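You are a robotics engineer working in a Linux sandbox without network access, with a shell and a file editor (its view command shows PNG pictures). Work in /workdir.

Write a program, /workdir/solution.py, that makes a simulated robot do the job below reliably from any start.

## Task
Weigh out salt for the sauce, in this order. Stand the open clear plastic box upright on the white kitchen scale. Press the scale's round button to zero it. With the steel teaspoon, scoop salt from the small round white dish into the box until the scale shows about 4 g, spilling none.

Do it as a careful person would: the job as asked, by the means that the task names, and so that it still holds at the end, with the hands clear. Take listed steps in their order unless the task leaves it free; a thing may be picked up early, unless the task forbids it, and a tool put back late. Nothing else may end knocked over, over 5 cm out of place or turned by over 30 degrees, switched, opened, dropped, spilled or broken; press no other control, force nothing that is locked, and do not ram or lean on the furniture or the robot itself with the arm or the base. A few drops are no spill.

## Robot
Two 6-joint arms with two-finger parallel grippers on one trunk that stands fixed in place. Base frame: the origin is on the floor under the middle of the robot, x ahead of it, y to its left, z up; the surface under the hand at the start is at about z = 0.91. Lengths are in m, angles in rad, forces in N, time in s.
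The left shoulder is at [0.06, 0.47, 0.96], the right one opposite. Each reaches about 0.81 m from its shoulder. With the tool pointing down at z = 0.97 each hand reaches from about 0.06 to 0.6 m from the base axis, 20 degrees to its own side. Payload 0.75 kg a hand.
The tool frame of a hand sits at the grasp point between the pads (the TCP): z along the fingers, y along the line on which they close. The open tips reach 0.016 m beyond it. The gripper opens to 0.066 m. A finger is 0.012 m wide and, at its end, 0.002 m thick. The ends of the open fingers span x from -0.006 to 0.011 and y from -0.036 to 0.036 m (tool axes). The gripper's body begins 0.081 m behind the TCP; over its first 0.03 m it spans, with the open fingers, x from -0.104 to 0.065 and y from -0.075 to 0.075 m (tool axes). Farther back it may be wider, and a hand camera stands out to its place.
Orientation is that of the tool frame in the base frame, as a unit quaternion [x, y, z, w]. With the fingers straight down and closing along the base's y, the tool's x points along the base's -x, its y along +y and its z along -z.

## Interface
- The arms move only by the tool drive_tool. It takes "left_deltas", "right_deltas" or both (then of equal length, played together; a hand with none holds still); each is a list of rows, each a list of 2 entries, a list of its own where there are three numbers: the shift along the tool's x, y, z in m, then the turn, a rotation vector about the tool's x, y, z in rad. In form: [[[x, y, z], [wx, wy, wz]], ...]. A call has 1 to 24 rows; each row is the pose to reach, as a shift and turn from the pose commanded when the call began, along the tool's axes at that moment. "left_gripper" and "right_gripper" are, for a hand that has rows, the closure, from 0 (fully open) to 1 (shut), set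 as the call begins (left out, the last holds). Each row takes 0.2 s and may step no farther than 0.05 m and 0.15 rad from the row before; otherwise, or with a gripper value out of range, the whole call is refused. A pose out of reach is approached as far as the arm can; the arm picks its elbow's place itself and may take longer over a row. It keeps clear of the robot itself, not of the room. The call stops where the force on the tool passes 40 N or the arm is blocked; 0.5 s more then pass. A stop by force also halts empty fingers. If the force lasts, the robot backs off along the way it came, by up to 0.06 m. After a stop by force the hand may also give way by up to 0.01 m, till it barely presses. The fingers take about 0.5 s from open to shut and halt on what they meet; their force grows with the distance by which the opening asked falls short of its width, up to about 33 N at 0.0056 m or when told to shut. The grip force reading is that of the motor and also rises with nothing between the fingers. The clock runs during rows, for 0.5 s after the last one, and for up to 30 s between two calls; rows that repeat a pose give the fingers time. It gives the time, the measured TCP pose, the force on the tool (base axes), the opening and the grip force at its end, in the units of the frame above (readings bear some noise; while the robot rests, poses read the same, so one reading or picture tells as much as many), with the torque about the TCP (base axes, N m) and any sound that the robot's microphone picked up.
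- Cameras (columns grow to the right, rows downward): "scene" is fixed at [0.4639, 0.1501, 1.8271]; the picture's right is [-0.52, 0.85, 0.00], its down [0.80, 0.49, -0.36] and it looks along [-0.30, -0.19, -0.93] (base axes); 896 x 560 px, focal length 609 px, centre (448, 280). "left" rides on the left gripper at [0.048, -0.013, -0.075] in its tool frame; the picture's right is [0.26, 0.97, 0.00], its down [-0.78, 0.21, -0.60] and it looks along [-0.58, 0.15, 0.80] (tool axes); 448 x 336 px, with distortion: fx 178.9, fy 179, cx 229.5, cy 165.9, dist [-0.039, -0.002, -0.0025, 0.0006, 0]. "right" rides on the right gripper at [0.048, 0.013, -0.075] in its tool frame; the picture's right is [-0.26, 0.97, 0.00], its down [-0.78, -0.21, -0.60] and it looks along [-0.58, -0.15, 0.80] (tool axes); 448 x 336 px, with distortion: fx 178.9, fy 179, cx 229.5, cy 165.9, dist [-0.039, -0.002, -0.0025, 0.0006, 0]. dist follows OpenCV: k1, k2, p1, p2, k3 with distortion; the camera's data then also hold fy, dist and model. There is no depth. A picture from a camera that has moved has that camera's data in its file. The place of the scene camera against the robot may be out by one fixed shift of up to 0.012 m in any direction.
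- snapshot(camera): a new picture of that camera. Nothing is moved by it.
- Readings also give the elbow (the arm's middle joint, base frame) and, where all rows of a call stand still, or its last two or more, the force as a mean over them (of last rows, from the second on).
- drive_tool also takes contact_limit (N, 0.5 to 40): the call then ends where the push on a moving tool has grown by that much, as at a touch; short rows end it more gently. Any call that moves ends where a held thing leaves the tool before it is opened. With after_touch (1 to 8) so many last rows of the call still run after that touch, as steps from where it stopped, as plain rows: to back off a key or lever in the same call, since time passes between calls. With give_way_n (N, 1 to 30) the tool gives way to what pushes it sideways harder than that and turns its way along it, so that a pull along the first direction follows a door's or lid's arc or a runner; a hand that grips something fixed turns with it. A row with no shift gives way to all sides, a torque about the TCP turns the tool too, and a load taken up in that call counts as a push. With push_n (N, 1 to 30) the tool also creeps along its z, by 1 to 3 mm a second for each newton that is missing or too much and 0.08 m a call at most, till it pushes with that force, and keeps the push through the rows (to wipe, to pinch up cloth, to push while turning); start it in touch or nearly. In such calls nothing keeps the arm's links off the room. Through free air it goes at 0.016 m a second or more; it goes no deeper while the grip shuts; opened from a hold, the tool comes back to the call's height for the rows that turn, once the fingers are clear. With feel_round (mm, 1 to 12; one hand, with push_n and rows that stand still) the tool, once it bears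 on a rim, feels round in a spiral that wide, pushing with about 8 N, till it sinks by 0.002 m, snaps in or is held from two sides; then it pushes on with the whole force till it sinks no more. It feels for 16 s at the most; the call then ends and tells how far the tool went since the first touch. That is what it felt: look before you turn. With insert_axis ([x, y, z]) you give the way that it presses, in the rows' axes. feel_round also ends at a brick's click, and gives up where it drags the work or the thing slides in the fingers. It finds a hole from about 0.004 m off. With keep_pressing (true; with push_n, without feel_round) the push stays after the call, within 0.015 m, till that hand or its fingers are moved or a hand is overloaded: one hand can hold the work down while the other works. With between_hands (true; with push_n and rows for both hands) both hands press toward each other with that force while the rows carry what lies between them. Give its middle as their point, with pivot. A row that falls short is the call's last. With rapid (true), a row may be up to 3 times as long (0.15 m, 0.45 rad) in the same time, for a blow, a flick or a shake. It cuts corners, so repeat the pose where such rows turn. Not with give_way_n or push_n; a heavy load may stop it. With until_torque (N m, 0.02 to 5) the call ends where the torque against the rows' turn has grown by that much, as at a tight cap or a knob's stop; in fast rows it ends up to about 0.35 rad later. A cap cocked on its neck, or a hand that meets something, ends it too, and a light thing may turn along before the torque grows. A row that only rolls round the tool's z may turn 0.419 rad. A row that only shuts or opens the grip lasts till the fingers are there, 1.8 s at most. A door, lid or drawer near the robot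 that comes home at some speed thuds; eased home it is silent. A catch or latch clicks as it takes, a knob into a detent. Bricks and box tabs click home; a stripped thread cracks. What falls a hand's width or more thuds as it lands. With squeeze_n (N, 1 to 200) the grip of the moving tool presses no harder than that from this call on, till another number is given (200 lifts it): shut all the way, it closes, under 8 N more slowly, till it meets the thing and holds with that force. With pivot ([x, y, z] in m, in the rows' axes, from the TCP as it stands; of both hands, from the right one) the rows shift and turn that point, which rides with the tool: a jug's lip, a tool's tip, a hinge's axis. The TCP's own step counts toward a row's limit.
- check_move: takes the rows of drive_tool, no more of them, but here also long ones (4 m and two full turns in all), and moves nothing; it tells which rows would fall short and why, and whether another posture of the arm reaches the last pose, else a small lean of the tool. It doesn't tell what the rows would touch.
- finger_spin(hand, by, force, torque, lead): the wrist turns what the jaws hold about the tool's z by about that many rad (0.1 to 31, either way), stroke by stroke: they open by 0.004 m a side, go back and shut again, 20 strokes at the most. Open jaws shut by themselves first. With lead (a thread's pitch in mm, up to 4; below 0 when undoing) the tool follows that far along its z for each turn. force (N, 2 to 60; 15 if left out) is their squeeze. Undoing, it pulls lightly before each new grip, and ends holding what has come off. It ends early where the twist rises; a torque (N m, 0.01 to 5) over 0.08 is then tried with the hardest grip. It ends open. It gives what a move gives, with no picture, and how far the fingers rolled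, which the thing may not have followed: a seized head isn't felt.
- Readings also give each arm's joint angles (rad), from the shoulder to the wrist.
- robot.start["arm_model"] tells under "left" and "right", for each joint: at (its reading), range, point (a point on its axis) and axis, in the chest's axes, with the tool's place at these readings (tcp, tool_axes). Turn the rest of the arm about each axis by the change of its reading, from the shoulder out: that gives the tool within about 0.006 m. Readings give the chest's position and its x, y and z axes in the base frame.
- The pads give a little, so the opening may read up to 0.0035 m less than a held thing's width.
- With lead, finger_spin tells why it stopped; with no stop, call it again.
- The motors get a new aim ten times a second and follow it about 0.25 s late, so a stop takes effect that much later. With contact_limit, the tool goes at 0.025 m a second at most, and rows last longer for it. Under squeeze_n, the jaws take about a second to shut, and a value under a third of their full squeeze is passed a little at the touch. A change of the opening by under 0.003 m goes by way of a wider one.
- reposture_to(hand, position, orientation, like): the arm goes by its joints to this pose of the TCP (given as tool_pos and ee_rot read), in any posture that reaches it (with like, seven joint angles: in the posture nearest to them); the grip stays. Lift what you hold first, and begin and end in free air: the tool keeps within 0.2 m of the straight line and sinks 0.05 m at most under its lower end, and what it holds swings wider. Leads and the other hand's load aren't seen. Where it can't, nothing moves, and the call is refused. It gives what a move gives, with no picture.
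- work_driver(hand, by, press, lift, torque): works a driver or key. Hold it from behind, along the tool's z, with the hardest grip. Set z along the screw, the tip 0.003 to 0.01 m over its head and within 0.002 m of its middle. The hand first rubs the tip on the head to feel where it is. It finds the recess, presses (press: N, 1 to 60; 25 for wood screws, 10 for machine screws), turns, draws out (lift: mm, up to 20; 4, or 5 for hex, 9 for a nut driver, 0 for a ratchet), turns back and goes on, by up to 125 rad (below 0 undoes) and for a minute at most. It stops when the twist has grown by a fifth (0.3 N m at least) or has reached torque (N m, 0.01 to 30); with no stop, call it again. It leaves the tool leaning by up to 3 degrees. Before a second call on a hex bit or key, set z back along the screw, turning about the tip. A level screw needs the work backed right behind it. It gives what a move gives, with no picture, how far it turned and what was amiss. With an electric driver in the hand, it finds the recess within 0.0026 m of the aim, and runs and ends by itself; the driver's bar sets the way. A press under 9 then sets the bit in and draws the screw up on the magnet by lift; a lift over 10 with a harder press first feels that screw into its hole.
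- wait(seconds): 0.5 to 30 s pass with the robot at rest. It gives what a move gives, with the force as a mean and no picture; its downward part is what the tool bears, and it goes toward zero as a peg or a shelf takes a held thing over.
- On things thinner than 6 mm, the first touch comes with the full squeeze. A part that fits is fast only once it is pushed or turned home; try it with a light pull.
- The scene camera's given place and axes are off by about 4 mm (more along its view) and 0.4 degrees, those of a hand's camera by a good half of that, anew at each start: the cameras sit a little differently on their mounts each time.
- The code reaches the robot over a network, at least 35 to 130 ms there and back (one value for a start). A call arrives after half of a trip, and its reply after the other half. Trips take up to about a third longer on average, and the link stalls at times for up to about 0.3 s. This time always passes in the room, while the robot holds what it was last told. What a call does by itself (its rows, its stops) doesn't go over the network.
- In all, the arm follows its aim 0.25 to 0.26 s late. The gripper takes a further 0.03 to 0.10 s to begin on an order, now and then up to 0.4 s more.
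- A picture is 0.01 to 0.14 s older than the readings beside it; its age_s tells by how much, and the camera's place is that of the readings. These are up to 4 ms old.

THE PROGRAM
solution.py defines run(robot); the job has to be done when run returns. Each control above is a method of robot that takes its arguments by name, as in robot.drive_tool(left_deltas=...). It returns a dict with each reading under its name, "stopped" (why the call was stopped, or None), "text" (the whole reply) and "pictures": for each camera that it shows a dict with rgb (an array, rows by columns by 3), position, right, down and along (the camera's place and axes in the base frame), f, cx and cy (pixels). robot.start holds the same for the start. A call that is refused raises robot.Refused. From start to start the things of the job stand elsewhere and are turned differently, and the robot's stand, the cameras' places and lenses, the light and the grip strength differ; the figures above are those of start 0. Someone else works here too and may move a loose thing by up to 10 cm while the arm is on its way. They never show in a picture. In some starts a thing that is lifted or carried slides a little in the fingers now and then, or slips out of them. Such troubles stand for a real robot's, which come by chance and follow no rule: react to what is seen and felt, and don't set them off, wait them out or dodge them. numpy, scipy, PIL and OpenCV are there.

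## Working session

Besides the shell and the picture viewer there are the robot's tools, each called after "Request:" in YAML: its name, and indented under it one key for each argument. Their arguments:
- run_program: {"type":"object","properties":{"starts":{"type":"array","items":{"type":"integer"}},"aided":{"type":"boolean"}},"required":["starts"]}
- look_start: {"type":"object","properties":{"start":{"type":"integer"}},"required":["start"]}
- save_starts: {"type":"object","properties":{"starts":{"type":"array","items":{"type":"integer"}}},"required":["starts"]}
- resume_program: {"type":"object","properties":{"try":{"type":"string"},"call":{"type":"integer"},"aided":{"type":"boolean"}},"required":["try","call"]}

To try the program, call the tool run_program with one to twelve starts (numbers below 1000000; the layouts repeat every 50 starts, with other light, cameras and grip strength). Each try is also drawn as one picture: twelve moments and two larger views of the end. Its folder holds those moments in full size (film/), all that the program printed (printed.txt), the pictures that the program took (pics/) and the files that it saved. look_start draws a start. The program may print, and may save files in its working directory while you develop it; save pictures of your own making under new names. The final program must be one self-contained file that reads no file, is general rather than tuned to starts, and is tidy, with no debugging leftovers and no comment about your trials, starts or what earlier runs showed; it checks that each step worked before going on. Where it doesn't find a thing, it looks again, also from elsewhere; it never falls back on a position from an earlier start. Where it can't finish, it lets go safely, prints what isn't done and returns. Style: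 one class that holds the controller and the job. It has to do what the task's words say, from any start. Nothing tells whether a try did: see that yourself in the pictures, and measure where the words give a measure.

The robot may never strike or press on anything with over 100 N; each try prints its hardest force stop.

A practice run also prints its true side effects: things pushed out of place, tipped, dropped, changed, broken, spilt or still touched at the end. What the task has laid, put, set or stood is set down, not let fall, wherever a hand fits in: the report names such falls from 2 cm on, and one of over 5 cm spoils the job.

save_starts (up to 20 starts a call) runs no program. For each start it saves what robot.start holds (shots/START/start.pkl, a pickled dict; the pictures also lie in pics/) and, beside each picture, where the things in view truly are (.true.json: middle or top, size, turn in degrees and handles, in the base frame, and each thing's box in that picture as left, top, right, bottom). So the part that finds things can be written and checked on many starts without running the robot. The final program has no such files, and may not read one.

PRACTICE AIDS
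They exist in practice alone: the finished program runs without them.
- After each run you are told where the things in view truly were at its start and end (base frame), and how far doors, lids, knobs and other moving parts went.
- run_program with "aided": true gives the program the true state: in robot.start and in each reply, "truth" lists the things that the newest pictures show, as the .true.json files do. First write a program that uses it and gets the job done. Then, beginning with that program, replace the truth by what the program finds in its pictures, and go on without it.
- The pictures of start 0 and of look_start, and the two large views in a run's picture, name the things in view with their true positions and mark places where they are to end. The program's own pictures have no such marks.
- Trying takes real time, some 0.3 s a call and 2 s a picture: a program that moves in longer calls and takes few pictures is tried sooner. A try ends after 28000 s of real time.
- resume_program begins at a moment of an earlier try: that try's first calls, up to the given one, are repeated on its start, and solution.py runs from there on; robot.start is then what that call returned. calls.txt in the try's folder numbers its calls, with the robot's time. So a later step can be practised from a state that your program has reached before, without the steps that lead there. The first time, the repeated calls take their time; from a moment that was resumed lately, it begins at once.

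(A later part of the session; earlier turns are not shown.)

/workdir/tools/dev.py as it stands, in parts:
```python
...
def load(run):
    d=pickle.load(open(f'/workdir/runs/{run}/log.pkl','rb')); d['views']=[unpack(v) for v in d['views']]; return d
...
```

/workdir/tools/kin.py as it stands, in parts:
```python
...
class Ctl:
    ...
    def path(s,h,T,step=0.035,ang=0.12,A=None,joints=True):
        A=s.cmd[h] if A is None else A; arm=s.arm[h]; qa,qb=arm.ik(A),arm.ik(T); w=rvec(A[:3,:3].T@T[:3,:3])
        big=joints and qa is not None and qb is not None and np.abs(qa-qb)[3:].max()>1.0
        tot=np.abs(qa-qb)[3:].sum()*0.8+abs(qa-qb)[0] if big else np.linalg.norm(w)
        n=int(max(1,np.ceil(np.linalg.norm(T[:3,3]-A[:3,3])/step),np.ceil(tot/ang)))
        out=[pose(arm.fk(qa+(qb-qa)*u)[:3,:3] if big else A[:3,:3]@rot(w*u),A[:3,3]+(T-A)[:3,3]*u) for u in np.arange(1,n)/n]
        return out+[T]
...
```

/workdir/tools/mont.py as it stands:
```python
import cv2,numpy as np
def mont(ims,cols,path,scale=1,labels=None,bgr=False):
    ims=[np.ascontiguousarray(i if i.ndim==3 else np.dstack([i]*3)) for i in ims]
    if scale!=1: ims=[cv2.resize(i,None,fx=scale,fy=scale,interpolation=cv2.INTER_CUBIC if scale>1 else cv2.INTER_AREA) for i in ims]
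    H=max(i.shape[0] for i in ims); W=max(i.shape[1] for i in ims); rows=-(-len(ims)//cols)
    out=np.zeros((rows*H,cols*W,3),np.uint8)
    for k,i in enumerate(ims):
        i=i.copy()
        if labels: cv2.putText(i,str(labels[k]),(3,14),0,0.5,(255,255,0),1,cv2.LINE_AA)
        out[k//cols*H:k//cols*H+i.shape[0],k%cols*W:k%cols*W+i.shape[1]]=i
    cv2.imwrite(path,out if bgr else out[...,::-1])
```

```bash
cd /workdir; for s in 1 3; do echo == $s; sed -n '/press_button/,$p' runs/013_start$s/notes.txt | cut -c1-150 | awk '/isn.t between/{c=1} {print} c{c++; if(c>3) exit}' | grep -v "fit scale\|put_salt"; done
```

```text
== 1
  69   165s press_button view 27
  70   165s     fit box 0.008 score 0.88 seen 0.94 [ 0.4155 -0.0286  0.928 ] 90 ([0.417, -0.029, 0.958], -90.0, 0)
  70   165s     fit box 0.1 score 0.88 seen 0.94 [ 0.4155 -0.0286  0.928 ] 90 ([0.417, -0.029, 0.958], -90.0, 0)
  70   165s   unmoved box True view 28
  75   171s   unmoved scale True view 30
  81   182s   grams 0
  81   182s add_salt view 31
  82   182s     fit box 0.008 score 0.89 seen 0.92 [ 0.4156 -0.0285  0.928 ] 90 ([0.417, -0.029, 0.958], -90.0, 0)
  82   182s     fit box 0.1 score 0.89 seen 0.92 [ 0.4156 -0.0285  0.928 ] 90 ([0.417, -0.029, 0.958], -90.0, 0)
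  82   182s   unmoved box True view 32
  83   182s   grams 0
  83   182s find dish view 33
  90   198s     fit dish 0.016 score 0.91 seen 1.00 [0.276  0.1411 0.91  ] -0 ([0.278, 0.141, 0.933], -74.0, 0)
  90   198s fetch_spoon view 36
  90   198s find spoon view 36
  95   207s     fit spoon 0.016 score 0.80 seen 1.00 [0.4577 0.264  0.91  ] -142 ([0.46, 0.264, 0.918], -143.0, 13)
  95   207s take left view 39
 101   217s     fit spoon 0.008 score 0.31 seen 1.00 [0.4527 0.2604 0.91  ] -141 ([0.46, 0.264, 0.918], -143.0, 13)
 101   217s     fit spoon 0.1 score 0.68 seen 0.62 [0.4888 0.2907 0.91  ] 42 ([0.46, 0.264, 0.918], -143.0, 13)
 101   217s   unmoved spoon False view 41
 101   217s SETBACK  1277, in fetch_spoon |     self.take("left", grasp) |     ~~~~~~~~~^^^^^^^^^^^^^^^ |   File "/workdir/tools/dev.py", line 71, in 
 102   220s fetch_spoon view 41
 102   220s find spoon view 41
 108   230s     fit spoon 0.016 score 0.80 seen 1.00 [0.458  0.2641 0.91  ] -142 ([0.46, 0.264, 0.918], -143.0, 13)
 108   230s take left view 44
 113   239s     fit spoon 0.008 score 0.30 seen 1.00 [0.4527 0.2601 0.91  ] -142 ([0.46, 0.264, 0.918], -143.0, 13)
 113   239s     fit spoon 0.1 score 0.57 seen 0.68 [0.4842 0.286  0.91  ] 43 ([0.46, 0.264, 0.918], -143.0, 13)
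 113   239s   unmoved spoon True view 46
 116   244s   hold gap 0.0067 f 21 F [-9.4, 0.8, -0.2]
 117   246s   hold gap 0.0067 f 21 F [-7.9, 1.1, -4.0]
 117   246s scoop 0.016 view 46
 124   255s     fit dish 0.008 score 0.92 seen 0.65 [0.2777 0.1416 0.91  ] -3 ([0.278, 0.141, 0.933], -74.0, 0)
 124   255s     fit dish 0.1 score 0.92 seen 0.65 [0.2777 0.1416 0.91  ] -3 ([0.278, 0.141, 0.933], -74.0, 0)
 124   255s   unmoved dish True view 50
 128   268s   hold gap 0.0063 f 21 F [-2.4, 0.8, -0.3]
 128   268s pour view 50
 130   274s   hold gap 0.0016 f 21 F [-2.5, 0.7, -4.3]
 131   274s     fit box 0.008 score 0.90 seen 0.71 [ 0.4153 -0.0276  0.928 ] 90 ([0.417, -0.029, 0.958], -90.0, 0)
 131   274s     fit box 0.1 score 0.90 seen 0.71 [ 0.4153 -0.0276  0.928 ] 90 ([0.417, -0.029, 0.958], -90.0, 0)
 131   274s   unmoved box True view 51
 145   302s add_salt view 51
 146   302s     fit box 0.008 score 0.92 seen 0.72 [ 0.4155 -0.0282  0.928 ] 90 ([0.417, -0.029, 0.958], -90.0, 0)
 146   302s     fit box 0.1 score 0.92 seen 0.72 [ 0.4155 -0.0282  0.928 ] 90 ([0.417, -0.029, 0.958], -90.0, 0)
 146   302s   unmoved box True view 52
 149   309s   grams 2
 149   309s scoop 0.014 view 53
 155   315s     fit dish 0.008 score 0.96 seen 0.66 [0.2773 0.1412 0.91  ] 0 ([0.278, 0.141, 0.933], -74.0, 0)
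 155   315s     fit dish 0.1 score 0.96 seen 0.66 [0.2773 0.1412 0.91  ] 0 ([0.278, 0.141, 0.933], -74.0, 0)
 155   315s   unmoved dish True view 57
 161   331s   hold gap 0.0016 f 21 F [0.6, 2.7, 1.3]
 161   331s pour view 57
 163   337s   hold gap 0.0016 f 21 F [-6.1, 3.8, -4.9]
 164   337s     fit box 0.008 score 0.91 seen 0.71 [ 0.4152 -0.0278  0.928 ] 90 ([0.417, -0.029, 0.958], -90.0, 0)
 164   337s     fit box 0.1 score 0.91 seen 0.71 [ 0.4152 -0.0278  0.928 ] 90 ([0.417, -0.029, 0.958], -90.0, 0)
 164   337s   unmoved box True view 58
 168   344s   grams 2
 170   346s   grams 2
 172   348s   grams 2
 174   350s   grams 2
 176   352s   grams 2
 178   354s   grams 2
 180   356s   grams 2
 182   358s   grams 2
 184   360s   grams 2
 186   362s   grams 2
 188   371s add_salt view 68
 189   371s     fit box 0.008 score 0.91 seen 0.71 [ 0.4155 -0.0276  0.928 ] 90 ([0.417, -0.029, 0.958], -90.0, 0)
 189   371s     fit box 0.1 score 0.91 seen 0.71 [ 0.4155 -0.0276  0.928 ] 90 ([0.417, -0.029, 0.958], -90.0, 0)
 189   371s   unmoved box True view 69
 190   371s   grams 2
 190   371s scoop 0.015 view 70
 196   377s     fit dish 0.008 score 0.97 seen 0.66 [0.2773 0.1412 0.91  ] 0 ([0.278, 0.141, 0.933], -74.0, 0)
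 196   377s     fit dish 0.1 score 0.97 seen 0.66 [0.2773 0.1412 0.91  ] 0 ([0.278, 0.141, 0.933], -74.0, 0)
 196   377s   unmoved dish True view 74
 202   392s   hold gap 0.0016 f 21 F [-0.8, -2.1, 2.2]
 202   392s pour view 74
 204   399s   hold gap 0.0016 f 21 F [3.3, -1.8, -0.6]
 205   399s     fit box 0.008 score 0.93 seen 0.71 [ 0.4154 -0.0281  0.928 ] 90 ([0.417, -0.029, 0.958], -90.0, 0)
 205   399s     fit box 0.1 score 0.93 seen 0.71 [ 0.4153 -0.0281  0.928 ] 90 ([0.417, -0.029, 0.958], -90.0, 0)
 205   399s   unmoved box True view 75
 209   406s   grams 2
 211   408s   grams 2
 213   409s   grams 2
 215   411s   grams 2
 217   413s   grams 2
 219   415s   grams 2
 221   416s   grams 2
 223   418s   grams 2
 225   420s   grams 2
 227   422s   grams 2
 229   431s add_salt view 85
 230   431s     fit box 0.008 score 0.92 seen 0.74 [ 0.4155 -0.0286  0.928 ] 91 ([0.417, -0.029, 0.958], -90.0, 0)
 230   431s     fit box 0.1 score 0.92 seen 0.74 [ 0.4155 -0.0286  0.928 ] 91 ([0.417, -0.029, 0.958], -90.0, 0)
 230   431s   unmoved box True view 86
 231   431s   grams 2
 231   431s scoop 0.016 view 87
 237   438s     fit dish 0.008 score 0.96 seen 0.68 [0.2771 0.1413 0.91  ] -0 ([0.278, 0.141, 0.933], -74.0, 0)
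 237   438s     fit dish 0.1 score 0.96 seen 0.68 [0.2771 0.1413 0.91  ] -0 ([0.278, 0.141, 0.933], -74.0, 0)
 237   438s   unmoved dish True view 91
 241   451s   hold gap 0.0016 f 21 F [-2.7, 2.2, 1.2]
 241   451s pour view 91
 243   457s   hold gap 0.0016 f 21 F [-0.4, 1.1, -3.1]
 244   457s     fit box 0.008 score 0.92 seen 0.71 [ 0.4155 -0.0279  0.928 ] 90 ([0.417, -0.029, 0.958], -90.0, 0)
 244   457s     fit box 0.1 score 0.92 seen 0.71 [ 0.4155 -0.0279  0.928 ] 90 ([0.417, -0.029, 0.958], -90.0, 0)
 244   457s   unmoved box True view 92
 248   464s   grams 2
 250   466s   grams 2
 252   468s   grams 2
 254   470s   grams 2
 256   472s   grams 2
 258   474s   grams 2
 260   475s   grams 2
 262   477s   grams 2
 264   479s   grams 2
 266   482s   grams 2
 268   490s add_salt view 102
 269   490s     fit box 0.008 score 0.91 seen 0.72 [ 0.4156 -0.0285  0.928 ] 90 ([0.417, -0.029, 0.958], -90.0, 0)
 269   490s     fit box 0.1 score 0.91 seen 0.72 [ 0.4156 -0.0285  0.928 ] 90 ([0.417, -0.029, 0.958], -90.0, 0)
 269   490s   unmoved box True view 103
 270   490s   grams 2
 270   490s scoop 0.017 view 104
 276   497s     fit dish 0.008 score 0.96 seen 0.69 [0.2772 0.1412 0.91  ] -0 ([0.278, 0.141, 0.933], -74.0, 0)
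 276   497s     fit dish 0.1 score 0.96 seen 0.69 [0.2772 0.1412 0.91  ] -0 ([0.278, 0.141, 0.933], -74.0, 0)
 276   497s   unmoved dish True view 108
 282   512s   hold gap 0.0016 f 21 F [2.4, 0.8, 4.9]
 282   512s pour view 108
 284   518s   hold gap 0.0016 f 21 F [4.6, -2.2, 0.6]
 285   518s     fit box 0.008 score 0.90 seen 0.69 [ 0.4155 -0.0276  0.928 ] 90 ([0.417, -0.029, 0.958], -90.0, 0)
 285   518s     fit box 0.1 score 0.90 seen 0.69 [ 0.4155 -0.0276  0.928 ] 90 ([0.417, -0.029, 0.958], -90.0, 0)
 285   518s   unmoved box True view 109
 289   525s   grams 2
 291   527s   grams 2
 293   529s   grams 2
 295   531s   grams 2
 297   533s   grams 2
 299   535s   grams 2
 301   536s   grams 2
 303   538s   grams 2
 305   540s   grams 2
 307   543s   grams 2
 309   551s add_salt view 119
 310   551s     fit box 0.008 score 0.94 seen 0.72 [ 0.4153 -0.0279  0.928 ] 90 ([0.417, -0.029, 0.958], -90.0, 0)
 310   551s     fit box 0.1 score 0.94 seen 0.72 [ 0.4153 -0.0279  0.928 ] 90 ([0.417, -0.029, 0.958], -90.0, 0)
 310   551s   unmoved box True view 120
 311   551s   grams 2
 311   551s scoop 0.018 view 121
 317   558s     fit dish 0.008 score 0.96 seen 0.65 [0.2771 0.1413 0.91  ] -0 ([0.278, 0.141, 0.933], -74.0, 0)
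 317   558s     fit dish 0.1 score 0.96 seen 0.65 [0.2771 0.1413 0.91  ] -0 ([0.278, 0.141, 0.933], -74.0, 0)
 317   558s   unmoved dish True view 125
 321   570s   hold gap 0.0016 f 21 F [-0.7, -1.2, 1.1]
 321   570s pour view 125
 323   576s   hold gap 0.0016 f 21 F [0.8, 1.2, -0.2]
 324   576s     fit box 0.008 score 0.93 seen 0.72 [ 0.4155 -0.0285  0.928 ] 90 ([0.417, -0.029, 0.958], -90.0, 0)
 324   576s     fit box 0.1 score 0.93 seen 0.72 [ 0.4155 -0.0285  0.928 ] 90 ([0.417, -0.029, 0.958], -90.0, 0)
 324   576s   unmoved box True view 126
 328   584s   grams 2
 330   586s   grams 2
 332   588s   grams 2
 334   589s   grams 2
 336   591s   grams 2
 338   593s   grams 2
 340   595s   grams 2
 342   597s   grams 2
 344   599s   grams 2
 346   601s   grams 2
 348   610s add_salt view 136
 349   610s     fit box 0.008 score 0.92 seen 0.71 [ 0.4152 -0.0274  0.928 ] 90 ([0.417, -0.029, 0.958], -90.0, 0)
 349   610s     fit box 0.1 score 0.92 seen 0.71 [ 0.4152 -0.0274  0.928 ] 90 ([0.417, -0.029, 0.958], -90.0, 0)
 349   610s   unmoved box True view 137
 350   610s   grams 2
 350   610s scoop 0.018 view 138
 356   616s     fit dish 0.008 score 0.95 seen 0.65 [0.2771 0.1411 0.91  ] 0 ([0.278, 0.141, 0.933], -74.0, 0)
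 356   616s     fit dish 0.1 score 0.95 seen 0.65 [0.2771 0.1411 0.91  ] 0 ([0.278, 0.141, 0.933], -74.0, 0)
 356   616s   unmoved dish True view 142
 361   631s   hold gap 0.0016 f 21 F [-1.3, 2.5, 1.7]
 361   631s pour view 142
 363   637s   hold gap 0.0016 f 22 F [-5.4, 2.5, -5.5]
 364   637s     fit box 0.008 score 0.93 seen 0.71 [ 0.4153 -0.0281  0.928 ] 90 ([0.417, -0.029, 0.958], -90.0, 0)
 364   637s     fit box 0.1 score 0.93 seen 0.71 [ 0.4153 -0.0281  0.928 ] 90 ([0.417, -0.029, 0.958], -90.0, 0)
 364   637s   unmoved box True view 143
 368   644s   grams 2
 370   646s   grams 2
 372   648s   grams 2
 374   650s   grams 2
 376   652s   grams 2
 378   654s   grams 2
 380   655s   grams 2
 382   657s   grams 2
 384   659s   grams 2
 386   661s   grams 2
 388   670s add_salt view 153
 389   670s     fit box 0.008 score 0.91 seen 0.71 [ 0.4156 -0.0274  0.928 ] 90 ([0.417, -0.029, 0.958], -90.0, 0)
 389   670s     fit box 0.1 score 0.91 seen 0.71 [ 0.4156 -0.0274  0.928 ] 90 ([0.417, -0.029, 0.958], -90.0, 0)
 389   670s   unmoved box True view 154
 390   670s   grams 2
 390   670s scoop 0.018 view 155
 396   676s     fit dish 0.008 score 0.96 seen 0.66 [0.2773 0.1412 0.91  ] 0 ([0.278, 0.141, 0.933], -74.0, 0)
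 396   676s     fit dish 0.1 score 0.96 seen 0.66 [0.2773 0.1412 0.91  ] 0 ([0.278, 0.141, 0.933], -74.0, 0)
 396   676s   unmoved dish True view 159
 401   691s   hold gap 0.0015 f 21 F [0.5, 3.4, 2.6]
 401   691s SETBACK  s.say('  hold',st(s,h)); super().check_hold(h) |                                                                                 
 403   694s add_salt view 159
 404   694s     fit box 0.008 score 0.90 seen 0.92 [ 0.4155 -0.028   0.928 ] 90 ([0.417, -0.029, 0.958], -90.0, 0)
 404   694s     fit box 0.1 score 0.90 seen 0.92 [ 0.4155 -0.028   0.928 ] 90 ([0.417, -0.029, 0.958], -90.0, 0)
 404   694s   unmoved box True view 160
 405   694s   grams 2
 405   694s find dish view 161
 412   709s     fit dish 0.016 score 0.91 seen 1.00 [0.2759 0.1414 0.91  ] 1 ([0.278, 0.141, 0.933], -74.0, 0)
 412   709s fetch_spoon view 164
 412   709s find spoon view 164
 417   718s     fit spoon 0.016 score 0.21 seen 1.00 [0.4525 0.2686 0.91  ] -134 ([0.261, 0.189, 0.958], -82.0, 25)
 419   722s     fit spoon 0.42 score 0.75 seen 1.00 [ 0.6398 -0.0698  0.91  ] 95 ([0.261, 0.189, 0.958], -82.0, 25)
 420   722s     fit spoon 0.016 score 0.77 seen 1.00 [ 0.6399 -0.0698  0.91  ] 95 ([0.261, 0.189, 0.958], -82.0, 25)
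 420   722s SETBACK ^^^^^^^^^^^^^^^^^^^^^^^^^^^^^^^^^^^^^^^^ |   File "/workdir/tools/job.py", line 1119, in plan_turn |     return best_of(plans, "no
 420   722s fetch_spoon view 169
 420   722s find spoon view 169
 421   722s     fit spoon 0.016 score 0.77 seen 1.00 [ 0.6399 -0.0698  0.91  ] 95 ([0.261, 0.189, 0.958], -82.0, 25)
 421   722s SETBACK ^^^^^^^^^^^^^^^^^^^^^^^^^^^^^^^^^^^^^^^^ |   File "/workdir/tools/job.py", line 1119, in plan_turn |     return best_of(plans, "no
 421   722s fetch_spoon view 170
 421   722s find spoon view 170
 422   722s     fit spoon 0.016 score 0.77 seen 1.00 [ 0.6398 -0.0698  0.91  ] 95 ([0.261, 0.189, 0.958], -82.0, 25)
 422   722s SETBACK ^^^^^^^^^^^^^^^^^^^^^^^^^^^^^^^^^^^^^^^^ |   File "/workdir/tools/job.py", line 1119, in plan_turn |     return best_of(plans, "no
 422   722s fetch_spoon view 171
 422   722s find spoon view 171
 423   722s     fit spoon 0.016 score 0.78 seen 1.00 [ 0.6398 -0.0695  0.91  ] 95 ([0.261, 0.189, 0.958], -82.0, 25)
 423   722s SETBACK ^^^^^^^^^^^^^^^^^^^^^^^^^^^^^^^^^^^^^^^^ |   File "/workdir/tools/job.py", line 1119, in plan_turn |     return best_of(plans, "no
 423   722s fetch_spoon view 172
 423   722s find spoon view 172
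 424   722s     fit spoon 0.016 score 0.77 seen 1.00 [ 0.6398 -0.0697  0.91  ] 95 ([0.261, 0.189, 0.958], -82.0, 25)
 424   722s SETBACK ^^^^^^^^^^^^^^^^^^^^^^^^^^^^^^^^^^^^^^^^ |   File "/workdir/tools/job.py", line 1119, in plan_turn |     return best_of(plans, "no
 424   722s fetch_spoon view 173
 424   722s find spoon view 173
 425   722s     fit spoon 0.016 score 0.77 seen 1.00 [ 0.6398 -0.0699  0.91  ] 95 ([0.261, 0.189, 0.958], -82.0, 25)
 425   722s SETBACK ^^^^^^^^^^^^^^^^^^^^^^^^^^^^^^^^^^^^^^^^ |   File "/workdir/tools/job.py", line 1119, in plan_turn |     return best_of(plans, "no
 425   722s GAVE UP Traceback (most recent call last): |   File "/workdir/tools/dev.py", line 59, in keep_trying |     try: return super().keep_trying
 425   722s GAVE UP ine 1346, in add_salt |     self.keep_trying(self.fetch_spoon) |     ~~~~~~~~~~~~~~~~^^^^^^^^^^^^^^^^^^ |   File "/workdir/tools/d
 425   722s return_spoon view 174
 425   722s find spoon view 174
 426   722s     fit spoon 0.016 score 0.77 seen 1.00 [ 0.6398 -0.0697  0.91  ] 95 ([0.261, 0.189, 0.958], -82.0, 25)
 426   722s SETBACK            ~~~~~~~~~~~~~~^^^^^^^^^^^^^^^ |   File "/workdir/tools/job.py", line 1119, in plan_turn |     return best_of(plans, "no
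 426   722s return_spoon view 175
 426   722s find spoon view 175
 427   722s     fit spoon 0.016 score 0.78 seen 1.00 [ 0.6399 -0.0698  0.91  ] 95 ([0.261, 0.189, 0.958], -82.0, 25)
 427   722s SETBACK            ~~~~~~~~~~~~~~^^^^^^^^^^^^^^^ |   File "/workdir/tools/job.py", line 1119, in plan_turn |     return best_of(plans, "no
 427   722s return_spoon view 176
 427   722s find spoon view 176
 428   722s     fit spoon 0.016 score 0.78 seen 1.00 [ 0.6399 -0.0698  0.91  ] 95 ([0.261, 0.189, 0.958], -82.0, 25)
 428   722s SETBACK            ~~~~~~~~~~~~~~^^^^^^^^^^^^^^^ |   File "/workdir/tools/job.py", line 1119, in plan_turn |     return best_of(plans, "no
 428   722s return_spoon view 177
 428   722s find spoon view 177
 429   722s     fit spoon 0.016 score 0.77 seen 1.00 [ 0.6399 -0.0698  0.91  ] 95 ([0.261, 0.189, 0.958], -82.0, 25)
 429   722s SETBACK            ~~~~~~~~~~~~~~^^^^^^^^^^^^^^^ |   File "/workdir/tools/job.py", line 1119, in plan_turn |     return best_of(plans, "no
 429   722s return_spoon view 178
 429   722s find spoon view 178
 430   722s     fit spoon 0.016 score 0.77 seen 1.00 [ 0.6398 -0.0696  0.91  ] 95 ([0.261, 0.189, 0.958], -82.0, 25)
 430   722s SETBACK            ~~~~~~~~~~~~~~^^^^^^^^^^^^^^^ |   File "/workdir/tools/job.py", line 1119, in plan_turn |     return best_of(plans, "no
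 430   722s return_spoon view 179
 430   722s find spoon view 179
 431   722s     fit spoon 0.016 score 0.77 seen 1.00 [ 0.6398 -0.0698  0.91  ] 95 ([0.261, 0.189, 0.958], -82.0, 25)
 431   722s SETBACK            ~~~~~~~~~~~~~~^^^^^^^^^^^^^^^ |   File "/workdir/tools/job.py", line 1119, in plan_turn |     return best_of(plans, "no
 431   722s GAVE UP Traceback (most recent call last): |   File "/workdir/tools/dev.py", line 59, in keep_trying |     try: return super().keep_trying
 431   722s clear_hands view 180
== 3
  75   172s press_button view 27
  76   172s     fit box 0.008 score 0.88 seen 0.77 [ 0.5194 -0.0308  0.928 ] -90 ([0.517, -0.031, 0.958], 90.0, 0)
  76   172s     fit box 0.1 score 0.88 seen 0.77 [ 0.5194 -0.0308  0.928 ] -90 ([0.517, -0.031, 0.958], 90.0, 0)
  76   172s   unmoved box True view 28
  79   176s   unmoved scale True view 30
  88   191s   grams 0
  88   191s add_salt view 31
  89   191s     fit box 0.008 score 0.85 seen 0.77 [ 0.5194 -0.0309  0.928 ] -91 ([0.517, -0.031, 0.958], 90.0, 0)
  89   191s     fit box 0.1 score 0.85 seen 0.77 [ 0.5194 -0.0309  0.928 ] -91 ([0.517, -0.031, 0.958], 90.0, 0)
  89   191s   unmoved box True view 32
  90   191s   grams 0
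  90   191s find dish view 33
  96   207s     fit dish 0.016 score 0.90 seen 1.00 [0.523  0.1185 0.91  ] -5 ([0.52, 0.12, 0.933], 80.0, 0)
  96   207s fetch_spoon view 36
  96   207s find spoon view 36
 101   216s     fit spoon 0.016 score 0.85 seen 1.00 [0.6226 0.2354 0.91  ] 76 ([0.619, 0.24, 0.917], 76.0, 0)
 101   216s take left view 39
 109   232s     fit spoon 0.008 score 0.67 seen 0.75 [0.6225 0.2366 0.91  ] 76 ([0.619, 0.24, 0.917], 76.0, 0)
 109   232s     fit spoon 0.1 score 0.44 seen 1.00 [0.5913 0.1481 0.91  ] 125 ([0.619, 0.24, 0.917], 76.0, 0)
 109   232s   unmoved spoon True view 41
 115   241s   hold gap 0.0020 f 28 F [-7.1, 3.8, 0.4]
 116   243s   hold gap 0.0020 f 28 F [10.1, -3.9, 1.7]
 116   243s lay_spoon view 41
 117   247s   hold gap 0.0020 f 28 F [11.6, -5.0, 1.9]
 117   247s set_down left view 41
 121   254s fetch_spoon view 41
 121   254s find spoon view 41
 126   262s     fit spoon 0.016 score 0.91 seen 1.00 [0.5522 0.2343 0.91  ] 27 ([0.549, 0.237, 0.917], 29.0, 18)
 126   262s take left view 44
 133   271s     fit spoon 0.008 score 0.85 seen 1.00 [0.5528 0.2349 0.91  ] 26 ([0.549, 0.237, 0.917], 29.0, 18)
 133   271s     fit spoon 0.1 score 0.85 seen 1.00 [0.5528 0.2349 0.91  ] 26 ([0.549, 0.237, 0.917], 29.0, 18)
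 133   271s   unmoved spoon True view 46
 136   277s   hold gap 0.0067 f 28 F [-2.5, 2.4, 0.1]
 137   279s   hold gap 0.0067 f 28 F [-7.4, 7.2, -4.6]
 137   279s scoop 0.016 view 46
 144   288s     fit dish 0.008 score 0.88 seen 1.00 [0.5233 0.1182 0.91  ] -5 ([0.52, 0.12, 0.933], 80.0, 0)
 144   288s     fit dish 0.1 score 0.88 seen 1.00 [0.5233 0.1182 0.91  ] -5 ([0.52, 0.12, 0.933], 80.0, 0)
 144   288s   unmoved dish True view 50
 148   301s   hold gap 0.0014 f 28 F [0.3, 0.1, -1.8]
 148   301s SETBACK  s.say('  hold',st(s,h)); super().check_hold(h) |                                                                                 
 150   305s add_salt view 50
 151   305s     fit box 0.008 score 0.66 seen 0.94 [ 0.5193 -0.0307  0.928 ] -91 ([0.517, -0.031, 0.958], 90.0, 0)
 151   305s     fit box 0.1 score 0.66 seen 0.94 [ 0.5193 -0.0307  0.928 ] -91 ([0.517, -0.031, 0.958], 90.0, 0)
 151   305s   unmoved box True view 51
 153   310s   grams 0
 153   310s find dish view 52
 159   325s     fit dish 0.016 score 0.90 seen 1.00 [0.5227 0.1188 0.91  ] -6 ([0.52, 0.12, 0.933], 80.0, 0)
 159   325s fetch_spoon view 55
 159   325s find spoon view 55
 164   335s     fit spoon 0.016 score 0.14 seen 1.00 [0.5591 0.248  0.91  ] 19 ([0.499, 0.151, 0.96], -37.0, 157)
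 166   340s     fit spoon 0.42 score 0.54 seen 1.00 [ 0.7374 -0.115   0.91  ] 97 ([0.499, 0.15, 0.96], -37.0, 157)
 171   349s     fit spoon 0.016 score 0.14 seen 1.00 [0.5589 0.2481 0.91  ] 20 ([0.499, 0.15, 0.96], -37.0, 157)
 172   354s look_round view 62
 207   433s     fit spoon 0.42 score 0.47 seen 1.00 [ 0.7355 -0.1007  0.91  ] -84 ([0.499, 0.15, 0.959], -36.0, 157)
 212   444s     fit spoon 0.016 score 0.15 seen 1.00 [0.5476 0.247  0.91  ] 17 ([0.499, 0.149, 0.959], -36.0, 157)
 213   449s look_round view 82
 248   527s     fit spoon 0.42 score 0.46 seen 1.00 [ 0.7357 -0.1002  0.91  ] -84 ([0.499, 0.149, 0.959], -36.0, 156)
 253   538s     fit spoon 0.016 score 0.12 seen 1.00 [0.5596 0.2483 0.91  ] 19 ([0.499, 0.148, 0.958], -35.0, 156)
 253   538s GAVE UP cent call last): |   File "/workdir/tools/job.py", line 1266, in fetch_spoon |     self.find("spoon", "left") |     ~~~~~~~~~^^^^^
 253   538s GAVE UP cent call last): |   File "/workdir/tools/job.py", line 1266, in fetch_spoon |     self.find("spoon", "left") |     ~~~~~~~~~^^^^^
 253   538s return_spoon view 102
 253   538s find spoon view 102
 258   547s     fit spoon 0.016 score 0.18 seen 1.00 [0.5513 0.2294 0.91  ] 30 ([0.499, 0.148, 0.958], -35.0, 156)
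 260   552s     fit spoon 0.42 score 0.54 seen 1.00 [ 0.7375 -0.1151  0.91  ] 97 ([0.499, 0.148, 0.958], -35.0, 156)
 261   552s     fit spoon 0.016 score 0.54 seen 1.00 [ 0.7374 -0.1151  0.91  ] 97 ([0.499, 0.148, 0.958], -35.0, 156)
 261   552s look_round view 107
 296   632s     fit spoon 0.42 score 0.45 seen 1.00 [ 0.7317 -0.0768  0.91  ] 97 ([0.499, 0.147, 0.958], -35.0, 157)
 297   632s     fit spoon 0.016 score 0.56 seen 1.00 [ 0.7374 -0.1153  0.91  ] 97 ([0.499, 0.147, 0.958], -35.0, 157)
 297   632s look_round view 125
 332   713s     fit spoon 0.42 score 0.44 seen 1.00 [ 0.7353 -0.101   0.91  ] -84 ([0.499, 0.147, 0.957], -34.0, 157)
 333   713s     fit spoon 0.016 score 0.54 seen 1.00 [ 0.7374 -0.1153  0.91  ] 97 ([0.499, 0.147, 0.957], -34.0, 157)
 333   713s GAVE UP ent call last): |   File "/workdir/tools/job.py", line 1359, in return_spoon |     self.find("spoon", "left") |     ~~~~~~~~~^^^^^
 333   713s clear_hands view 143
```

View /workdir/runs/013_start6/film.png

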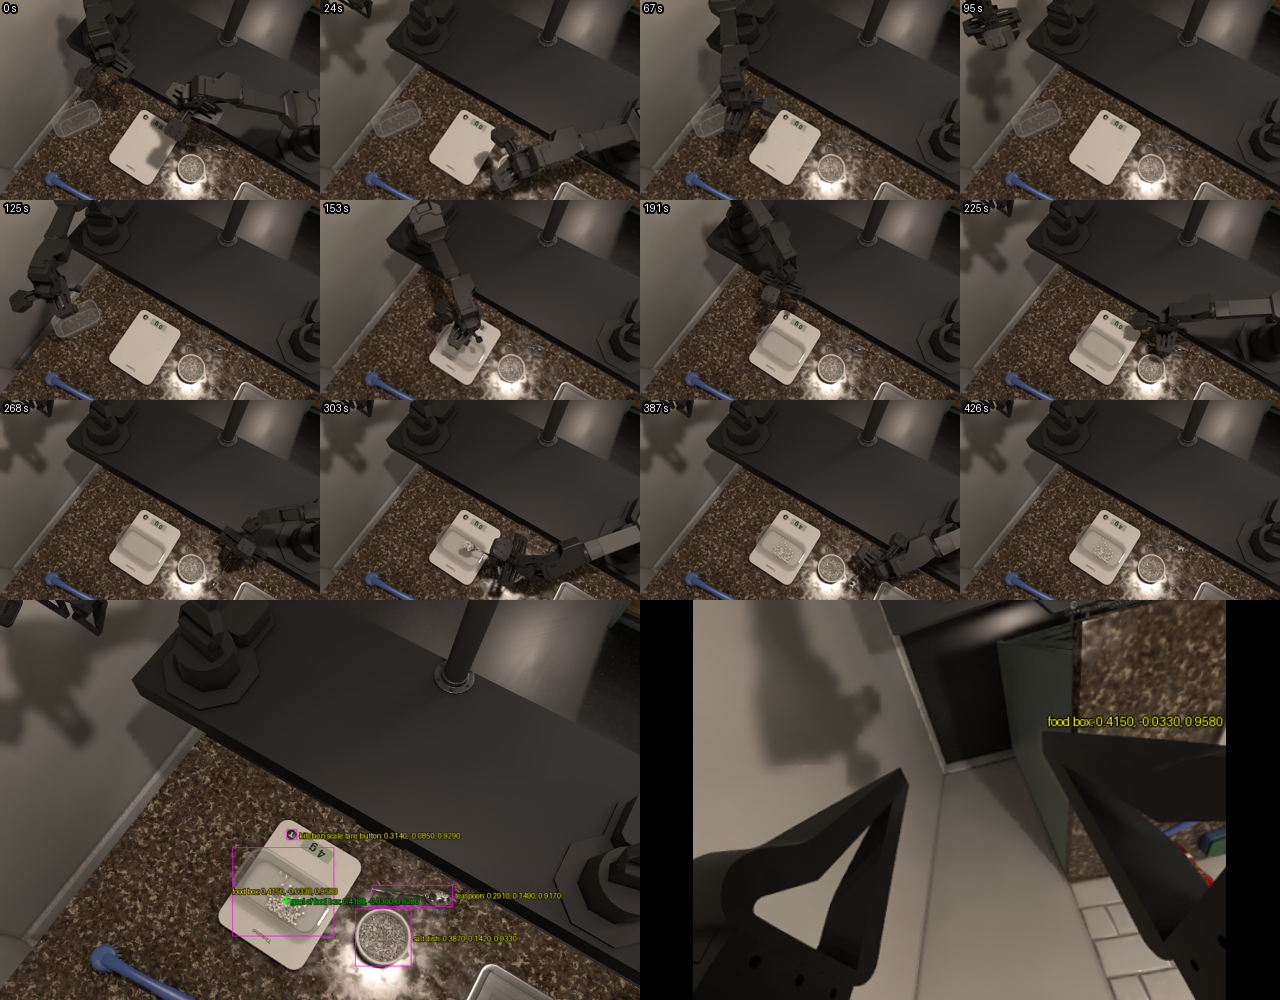

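```bash
cd /workdir && cat > tools/t13.py <<'E'
import sys; sys.path.insert(0,'/workdir/tools')
from dev import *
from mont import *
ims=[];lab=[]
for run,ks in (('013_start1',[37,44,46,47,53,54]),('013_start3',[42,44,46,47,48,49]),('013_start0',None),('013_start6',None)):
    V=load(run)['views']
    if ks is None: ks=[i for i,v in enumerate(V) if v.camera=='left' and v.tag=='scoop'][:3]
    for k in ks:
        v=V[k]; im=(255*(v.rgb/255)**0.6).astype(np.uint8)
        ims.append(cv2.resize(im,(448,336)) if v.camera=='scene' else im); t=v.truth['teaspoon']; lab.append(f"{run[9:]}:{k} {v.tag} g{v.gaps['left']*1000:.1f} tilt {t['tilt']}")
print(t)
mont(ims,4,'/workdir/tmp/a.png',1,labels=lab)
E
python3 tools/t13.py
```

```text
{'name': 'teaspoon', 'centre': [0.358, 0.201, 0.998], 'size': [0.14, 0.029, 0.014], 'yaw': -63.0, 'tilt': 36, 'foot_top_z': [0.951, 1.045], 'handles': [[0.35, 0.215, 1.009]]}
```

View /workdir/tmp/a.png

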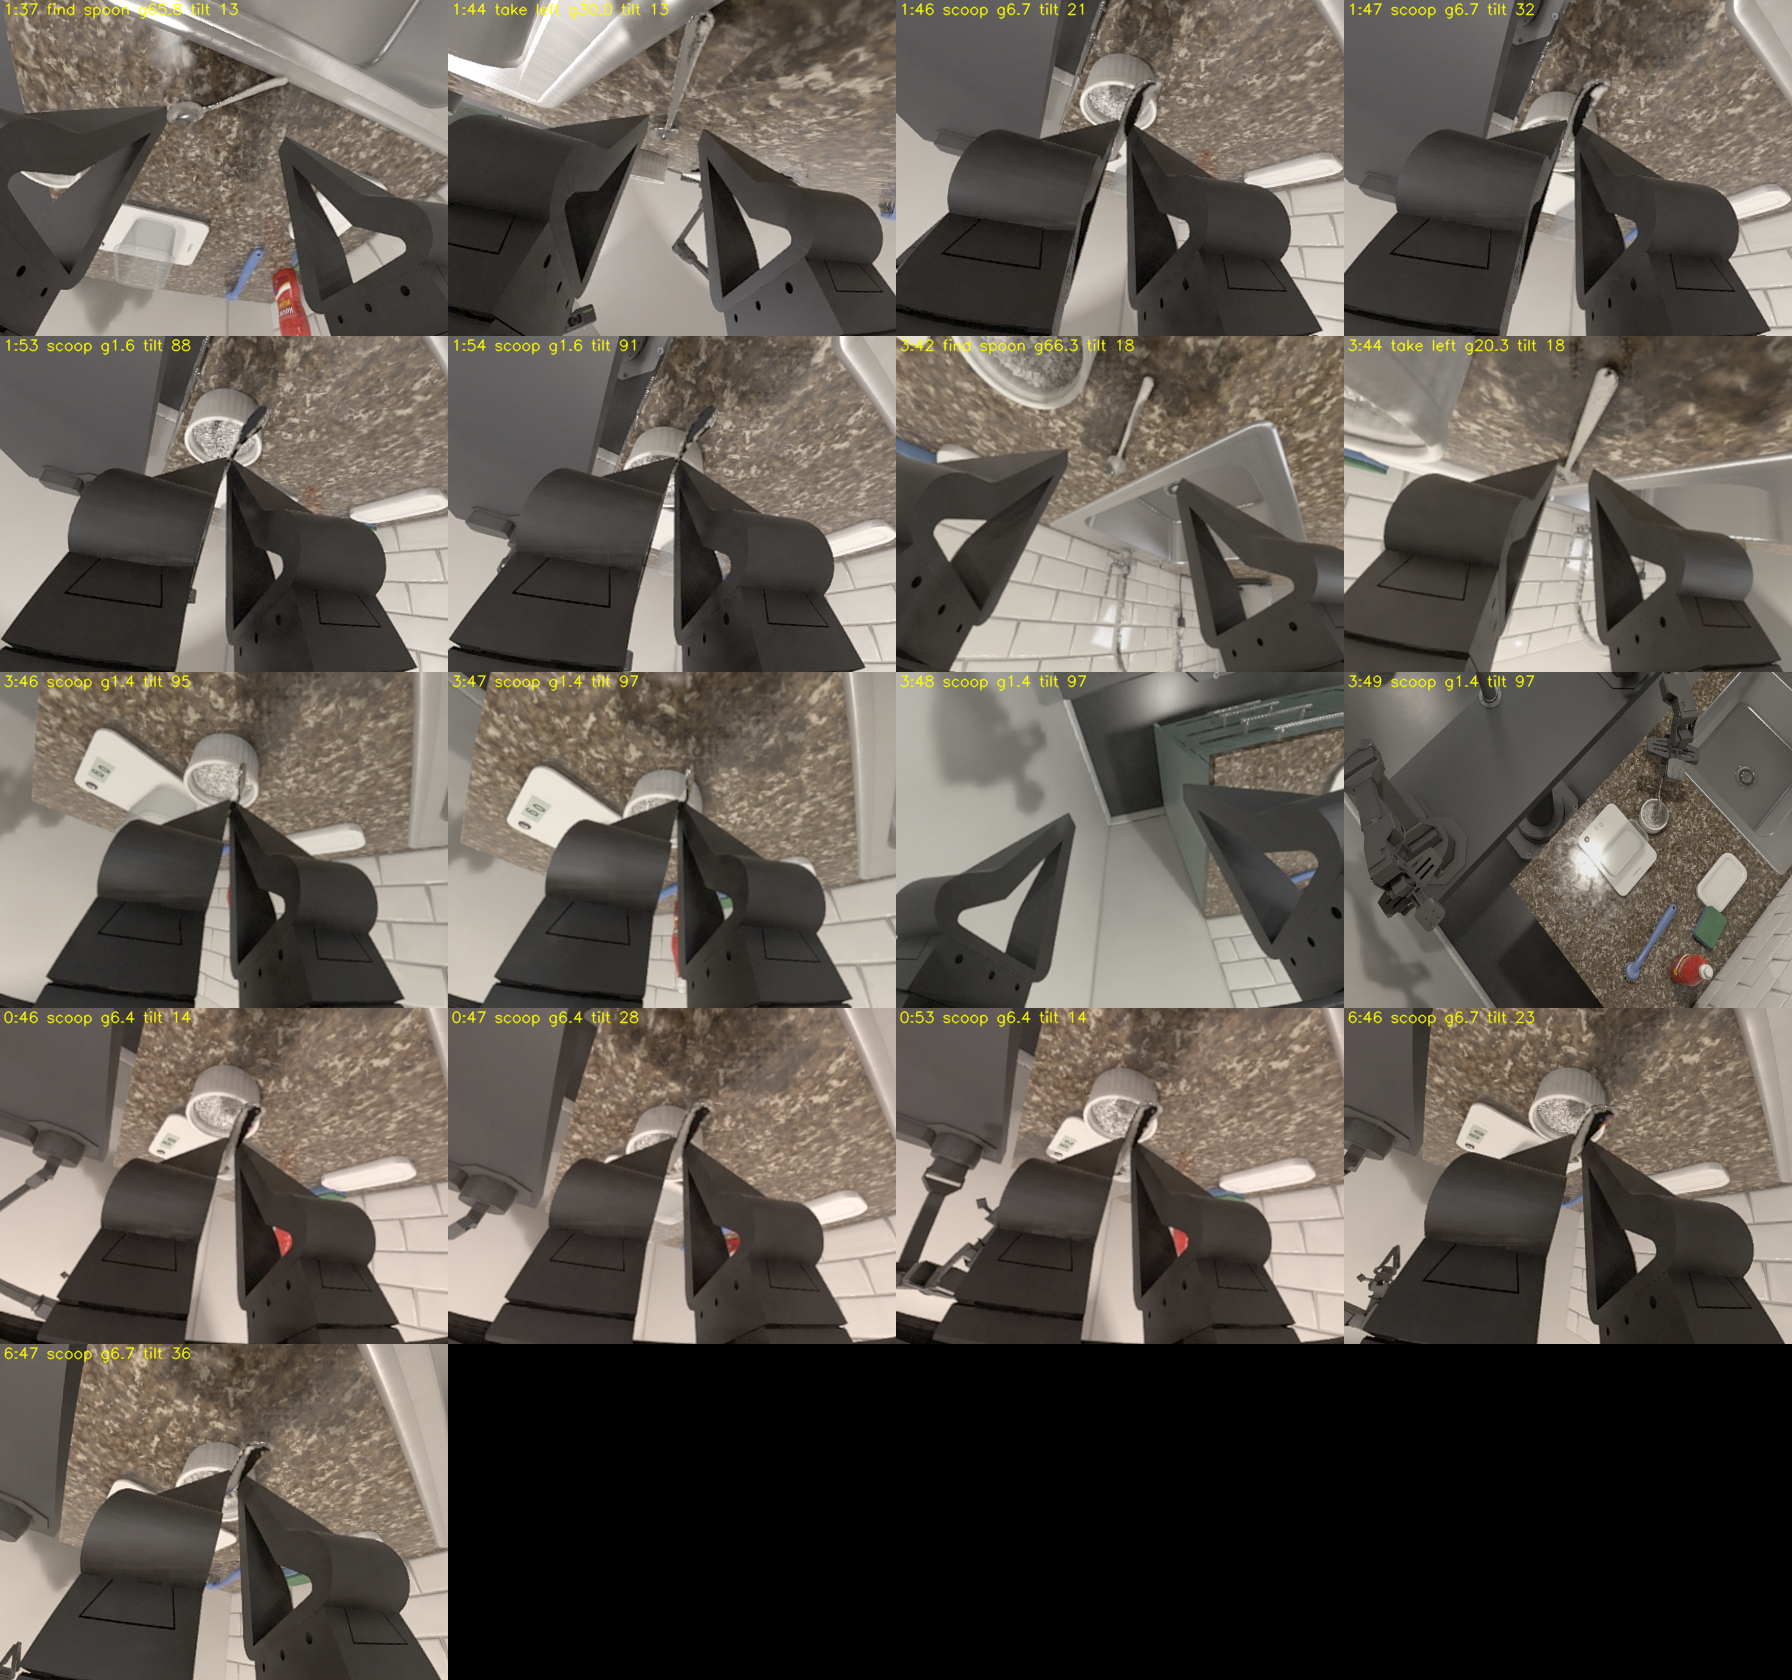

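```bash
cd /workdir && python3 - <<'E'
import json,glob
out=[]
for i in range(35):
    t=None
    for c in ('scene','left','right'):
        for x in json.load(open(f'shots/{i}/pics/000_{c}.true.json'))['things']:
            if x['name']=='teaspoon': t=x
            if x['name']=='kitchen scale': s=x
    out.append('%d:%s'%(i,t and (t['tilt'],round(t['centre'][0]-s['centre'][0],3),round(t['centre'][1]-s['centre'][1],3),int(t['yaw']),t['centre'][2])))
print(' '.join(out))
E
for s in 0 6; do echo == $s; sed -n '/fetch_spoon/,$p' runs/013_start$s/notes.txt | grep "fit spoon\|hold\|SETB\|scoop\|lay_sp\|add_salt" -A0 | grep -v '^--\|spoon 0.1 ' | cut -c1-130; grep -A4 add_salt runs/013_start$s/notes.txt >/dev/null; grep grams runs/013_start$s/notes.txt | awk '{printf $4" "}'; done
```

```text
0:(0, -0.043, 0.255, 169, 0.917) 1:(13, 0.06, 0.294, -143, 0.918) 2:(0, -0.021, 0.29, -148, 0.917) 3:(0, 0.119, 0.27, 76, 0.917) 4:(0, -0.108, 0.27, 42, 0.917) 5:(0, -0.083, 0.267, 17, 0.917) 6:(0, -0.109, 0.179, 110, 0.917) 7:(0, -0.08, 0.255, 172, 0.917) 8:(0, 0.1, 0.197, 114, 0.917) 9:(0, -0.109, 0.226, 93, 0.917) 10:(0, 0.019, 0.25, 70, 0.917) 11:(0, -0.084, 0.246, 106, 0.917) 12:(0, -0.014, 0.275, -32, 0.917) 13:(0, -0.119, 0.183, -115, 0.917) 14:(0, 0.032, 0.288, 13, 0.917) 15:(0, -0.12, 0.295, -97, 0.917) 16:(0, 0.042, 0.279, -180, 0.917) 17:(0, -0.066, 0.198, 32, 0.917) 18:(0, -0.101, 0.273, 165, 0.917) 19:(0, -0.102, 0.258, 5, 0.917) 20:(0, -0.076, 0.267, -31, 0.917) 21:(0, 0.07, 0.215, -120, 0.917) 22:(0, -0.052, 0.315, -7, 0.917) 23:(0, 0.043, 0.265, -21, 0.917) 24:(0, -0.074, 0.181, -25, 0.917) 25:(0, -0.144, 0.249, -92, 0.917) 26:(0, 0.045, 0.278, 37, 0.917) 27:(0, -0.121, 0.195, -68, 0.917) 28:(0, 0.107, 0.252, 38, 0.917) 29:(0, 0.028, 0.282, -174, 0.917) 30:(0, 0.101, 0.244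, 103, 0.917) 31:(0, -0.15, 0.27, -95, 0.917) 32:(0, -0.073, 0.288, 161, 0.917) 33:(0, -0.028, 0.294, -148, 0.917) 34:(0, -0.078, 0.307, 13, 0.917)
== 0
  94   207s     fit spoon 0.016 score 0.97 seen 1.00 [0.3625 0.2252 0.91  ] 169 ([0.357, 0.225, 0.917], 169.0, 0)
  99   218s     fit spoon 0.008 score 0.78 seen 0.94 [0.3616 0.2248 0.91  ] 169 ([0.357, 0.225, 0.917], 169.0, 0)
 102   223s   hold gap 0.0056 f 33 F [4.4, -2.5, 4.4]
 103   225s   hold gap 0.0055 f 32 F [3.8, -3.4, -1.8]
 103   225s lay_spoon view 41
 104   230s   hold gap 0.0055 f 33 F [-5.1, 4.2, -3.6]
 113   245s     fit spoon 0.016 score 0.96 seen 1.00 [0.4292 0.2    0.91  ] -94 ([0.424, 0.2, 0.917], -94.0, 0)
 120   256s     fit spoon 0.008 score 0.51 seen 1.00 [0.429  0.1949 0.91  ] -93 ([0.424, 0.2, 0.917], -94.0, 0)
 126   265s   hold gap 0.0064 f 33 F [-5.2, 0.9, -0.5]
 127   267s   hold gap 0.0064 f 33 F [7.4, -1.5, 0.2]
 127   267s scoop 0.016 view 46
 136   285s   hold gap 0.0064 f 33 F [-3.2, 1.7, -1.0]
 137   290s   hold gap 0.0064 f 33 F [5.8, -3.9, 0.5]
 152   318s add_salt view 51
 156   324s scoop 0.014 view 53
 167   345s   hold gap 0.0064 f 33 F [-0.3, -1.8, 0.7]
 168   350s   hold gap 0.0064 f 33 F [2.2, -2.8, 0.2]
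 193   384s add_salt view 68
 195   384s scoop 0.0115 view 70
 206   404s   hold gap 0.0064 f 33 F [-4.0, 2.8, -0.8]
 207   409s   hold gap 0.0064 f 33 F [-1.9, 1.7, -4.0]
 232   442s add_salt view 85
 234   442s scoop 0.0125 view 87
 245   462s   hold gap 0.0064 f 33 F [-2.7, 2.0, -3.7]
 246   467s   hold gap 0.0064 f 34 F [-1.6, 1.1, -2.9]
 258   485s add_salt view 96
 259   491s   hold gap 0.0064 f 33 F [5.3, -2.5, 3.0]
 266   513s lay_spoon view 98
 267   516s   hold gap 0.0064 f 33 F [0.1, -0.3, 0.7]
 278   535s     fit spoon 0.016 score 0.96 seen 1.00 [0.4291 0.1995 0.91  ] -94 ([0.424, 0.199, 0.917], -94.0, 0)
 285   543s     fit spoon 0.008 score 0.15 seen 1.00 [0.4323 0.2031 0.91  ] -89 ([0.489, 0.156, 0.917], -91.0, 18)
 285   543s SETBACK 1364, in return_spoon |     self.take("left", grasp) |     ~~~~~~~~~^^^^^^^^^^^^^^^ |   File "/workdir/tools/d
 291   554s     fit spoon 0.016 score 0.19 seen 1.00 [0.4205 0.1903 0.91  ] -91 ([0.489, 0.156, 0.917], -91.0, 18)
 293   559s     fit spoon 0.42 score 0.73 seen 1.00 [0.4939 0.1562 0.91  ] -93 ([0.489, 0.156, 0.917], -91.0, 18)
 298   568s     fit spoon 0.016 score 0.90 seen 1.00 [0.4941 0.1563 0.91  ] -92 ([0.489, 0.156, 0.917], -91.0, 18)
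 306   581s     fit spoon 0.008 score 0.73 seen 1.00 [0.4918 0.1559 0.91  ] -88 ([0.489, 0.156, 0.917], -91.0, 18)
 309   586s   hold gap 0.0055 f 33 F [0.5, 0.6, 0.2]
 310   588s   hold gap 0.0055 f 33 F [-7.6, 6.9, -6.4]
 310   588s lay_spoon view 112
 311   594s   hold gap 0.0055 f 32 F [9.7, -9.2, 3.3]
 323   615s     fit spoon 0.016 score 0.91 seen 1.00 [0.3624 0.2253 0.91  ] 170 ([0.356, 0.225, 0.917], 171.0, 18)
80 0 0 2 2 2 2 2 2 2 2 2 3 3 3 3 3 3 3 3 3 3 3 3 3 3 3 3 3 4 4 == 6
  98   216s     fit spoon 0.016 score 0.99 seen 1.00 [0.2925 0.1456 0.91  ] 111 ([0.291, 0.149, 0.917], 110.0, 0)
 102   224s     fit spoon 0.008 score 0.98 seen 0.78 [0.2927 0.1449 0.91  ] 111 ([0.291, 0.149, 0.917], 110.0, 0)
 105   230s   hold gap 0.0059 f 23 F [1.7, -4.3, 1.7]
 106   232s   hold gap 0.0059 f 23 F [0.3, 0.5, -3.7]
 106   232s lay_spoon view 41
 108   240s   hold gap 0.0059 f 23 F [-0.6, 1.3, -3.8]
 118   259s     fit spoon 0.016 score 0.92 seen 1.00 [0.3406 0.2313 0.91  ] -4 ([0.341, 0.234, 0.917], -5.0, 0)
 123   267s     fit spoon 0.008 score 0.61 seen 1.00 [0.3434 0.2321 0.91  ] -4 ([0.341, 0.234, 0.917], -5.0, 0)
 126   273s   hold gap 0.0070 f 23 F [0.8, -0.3, -0.3]
 127   275s   hold gap 0.0070 f 22 F [-2.2, 1.1, -2.2]
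 127   275s scoop 0.016 view 46
 139   298s   hold gap 0.0067 f 23 F [5.5, -1.6, 0.4]
 140   303s   hold gap 0.0067 f 23 F [-6.5, 6.9, -5.5]
 155   331s add_salt view 51
 161   345s lay_spoon view 53
 163   352s   hold gap 0.0067 f 23 F [0.1, -4.5, -0.9]
 174   371s     fit spoon 0.016 score 0.92 seen 1.00 [0.3361 0.2299 0.91  ] -7 ([0.336, 0.233, 0.917], -7.0, 0)
 182   387s     fit spoon 0.008 score 0.69 seen 0.97 [0.3312 0.2311 0.91  ] -6 ([0.336, 0.233, 0.917], -7.0, 0)
 188   396s   hold gap 0.0059 f 23 F [1.4, -0.8, 0.7]
 189   398s   hold gap 0.0059 f 23 F [-2.2, 1.6, -2.9]
 189   398s lay_spoon view 58
 191   405s   hold gap 0.0059 f 23 F [-0.6, 0.5, -3.0]
 200   420s     fit spoon 0.016 score 0.99 seen 1.00 [0.2926 0.1455 0.91  ] 112 ([0.291, 0.149, 0.917], 112.0, 0)
80 0 0 4 
```

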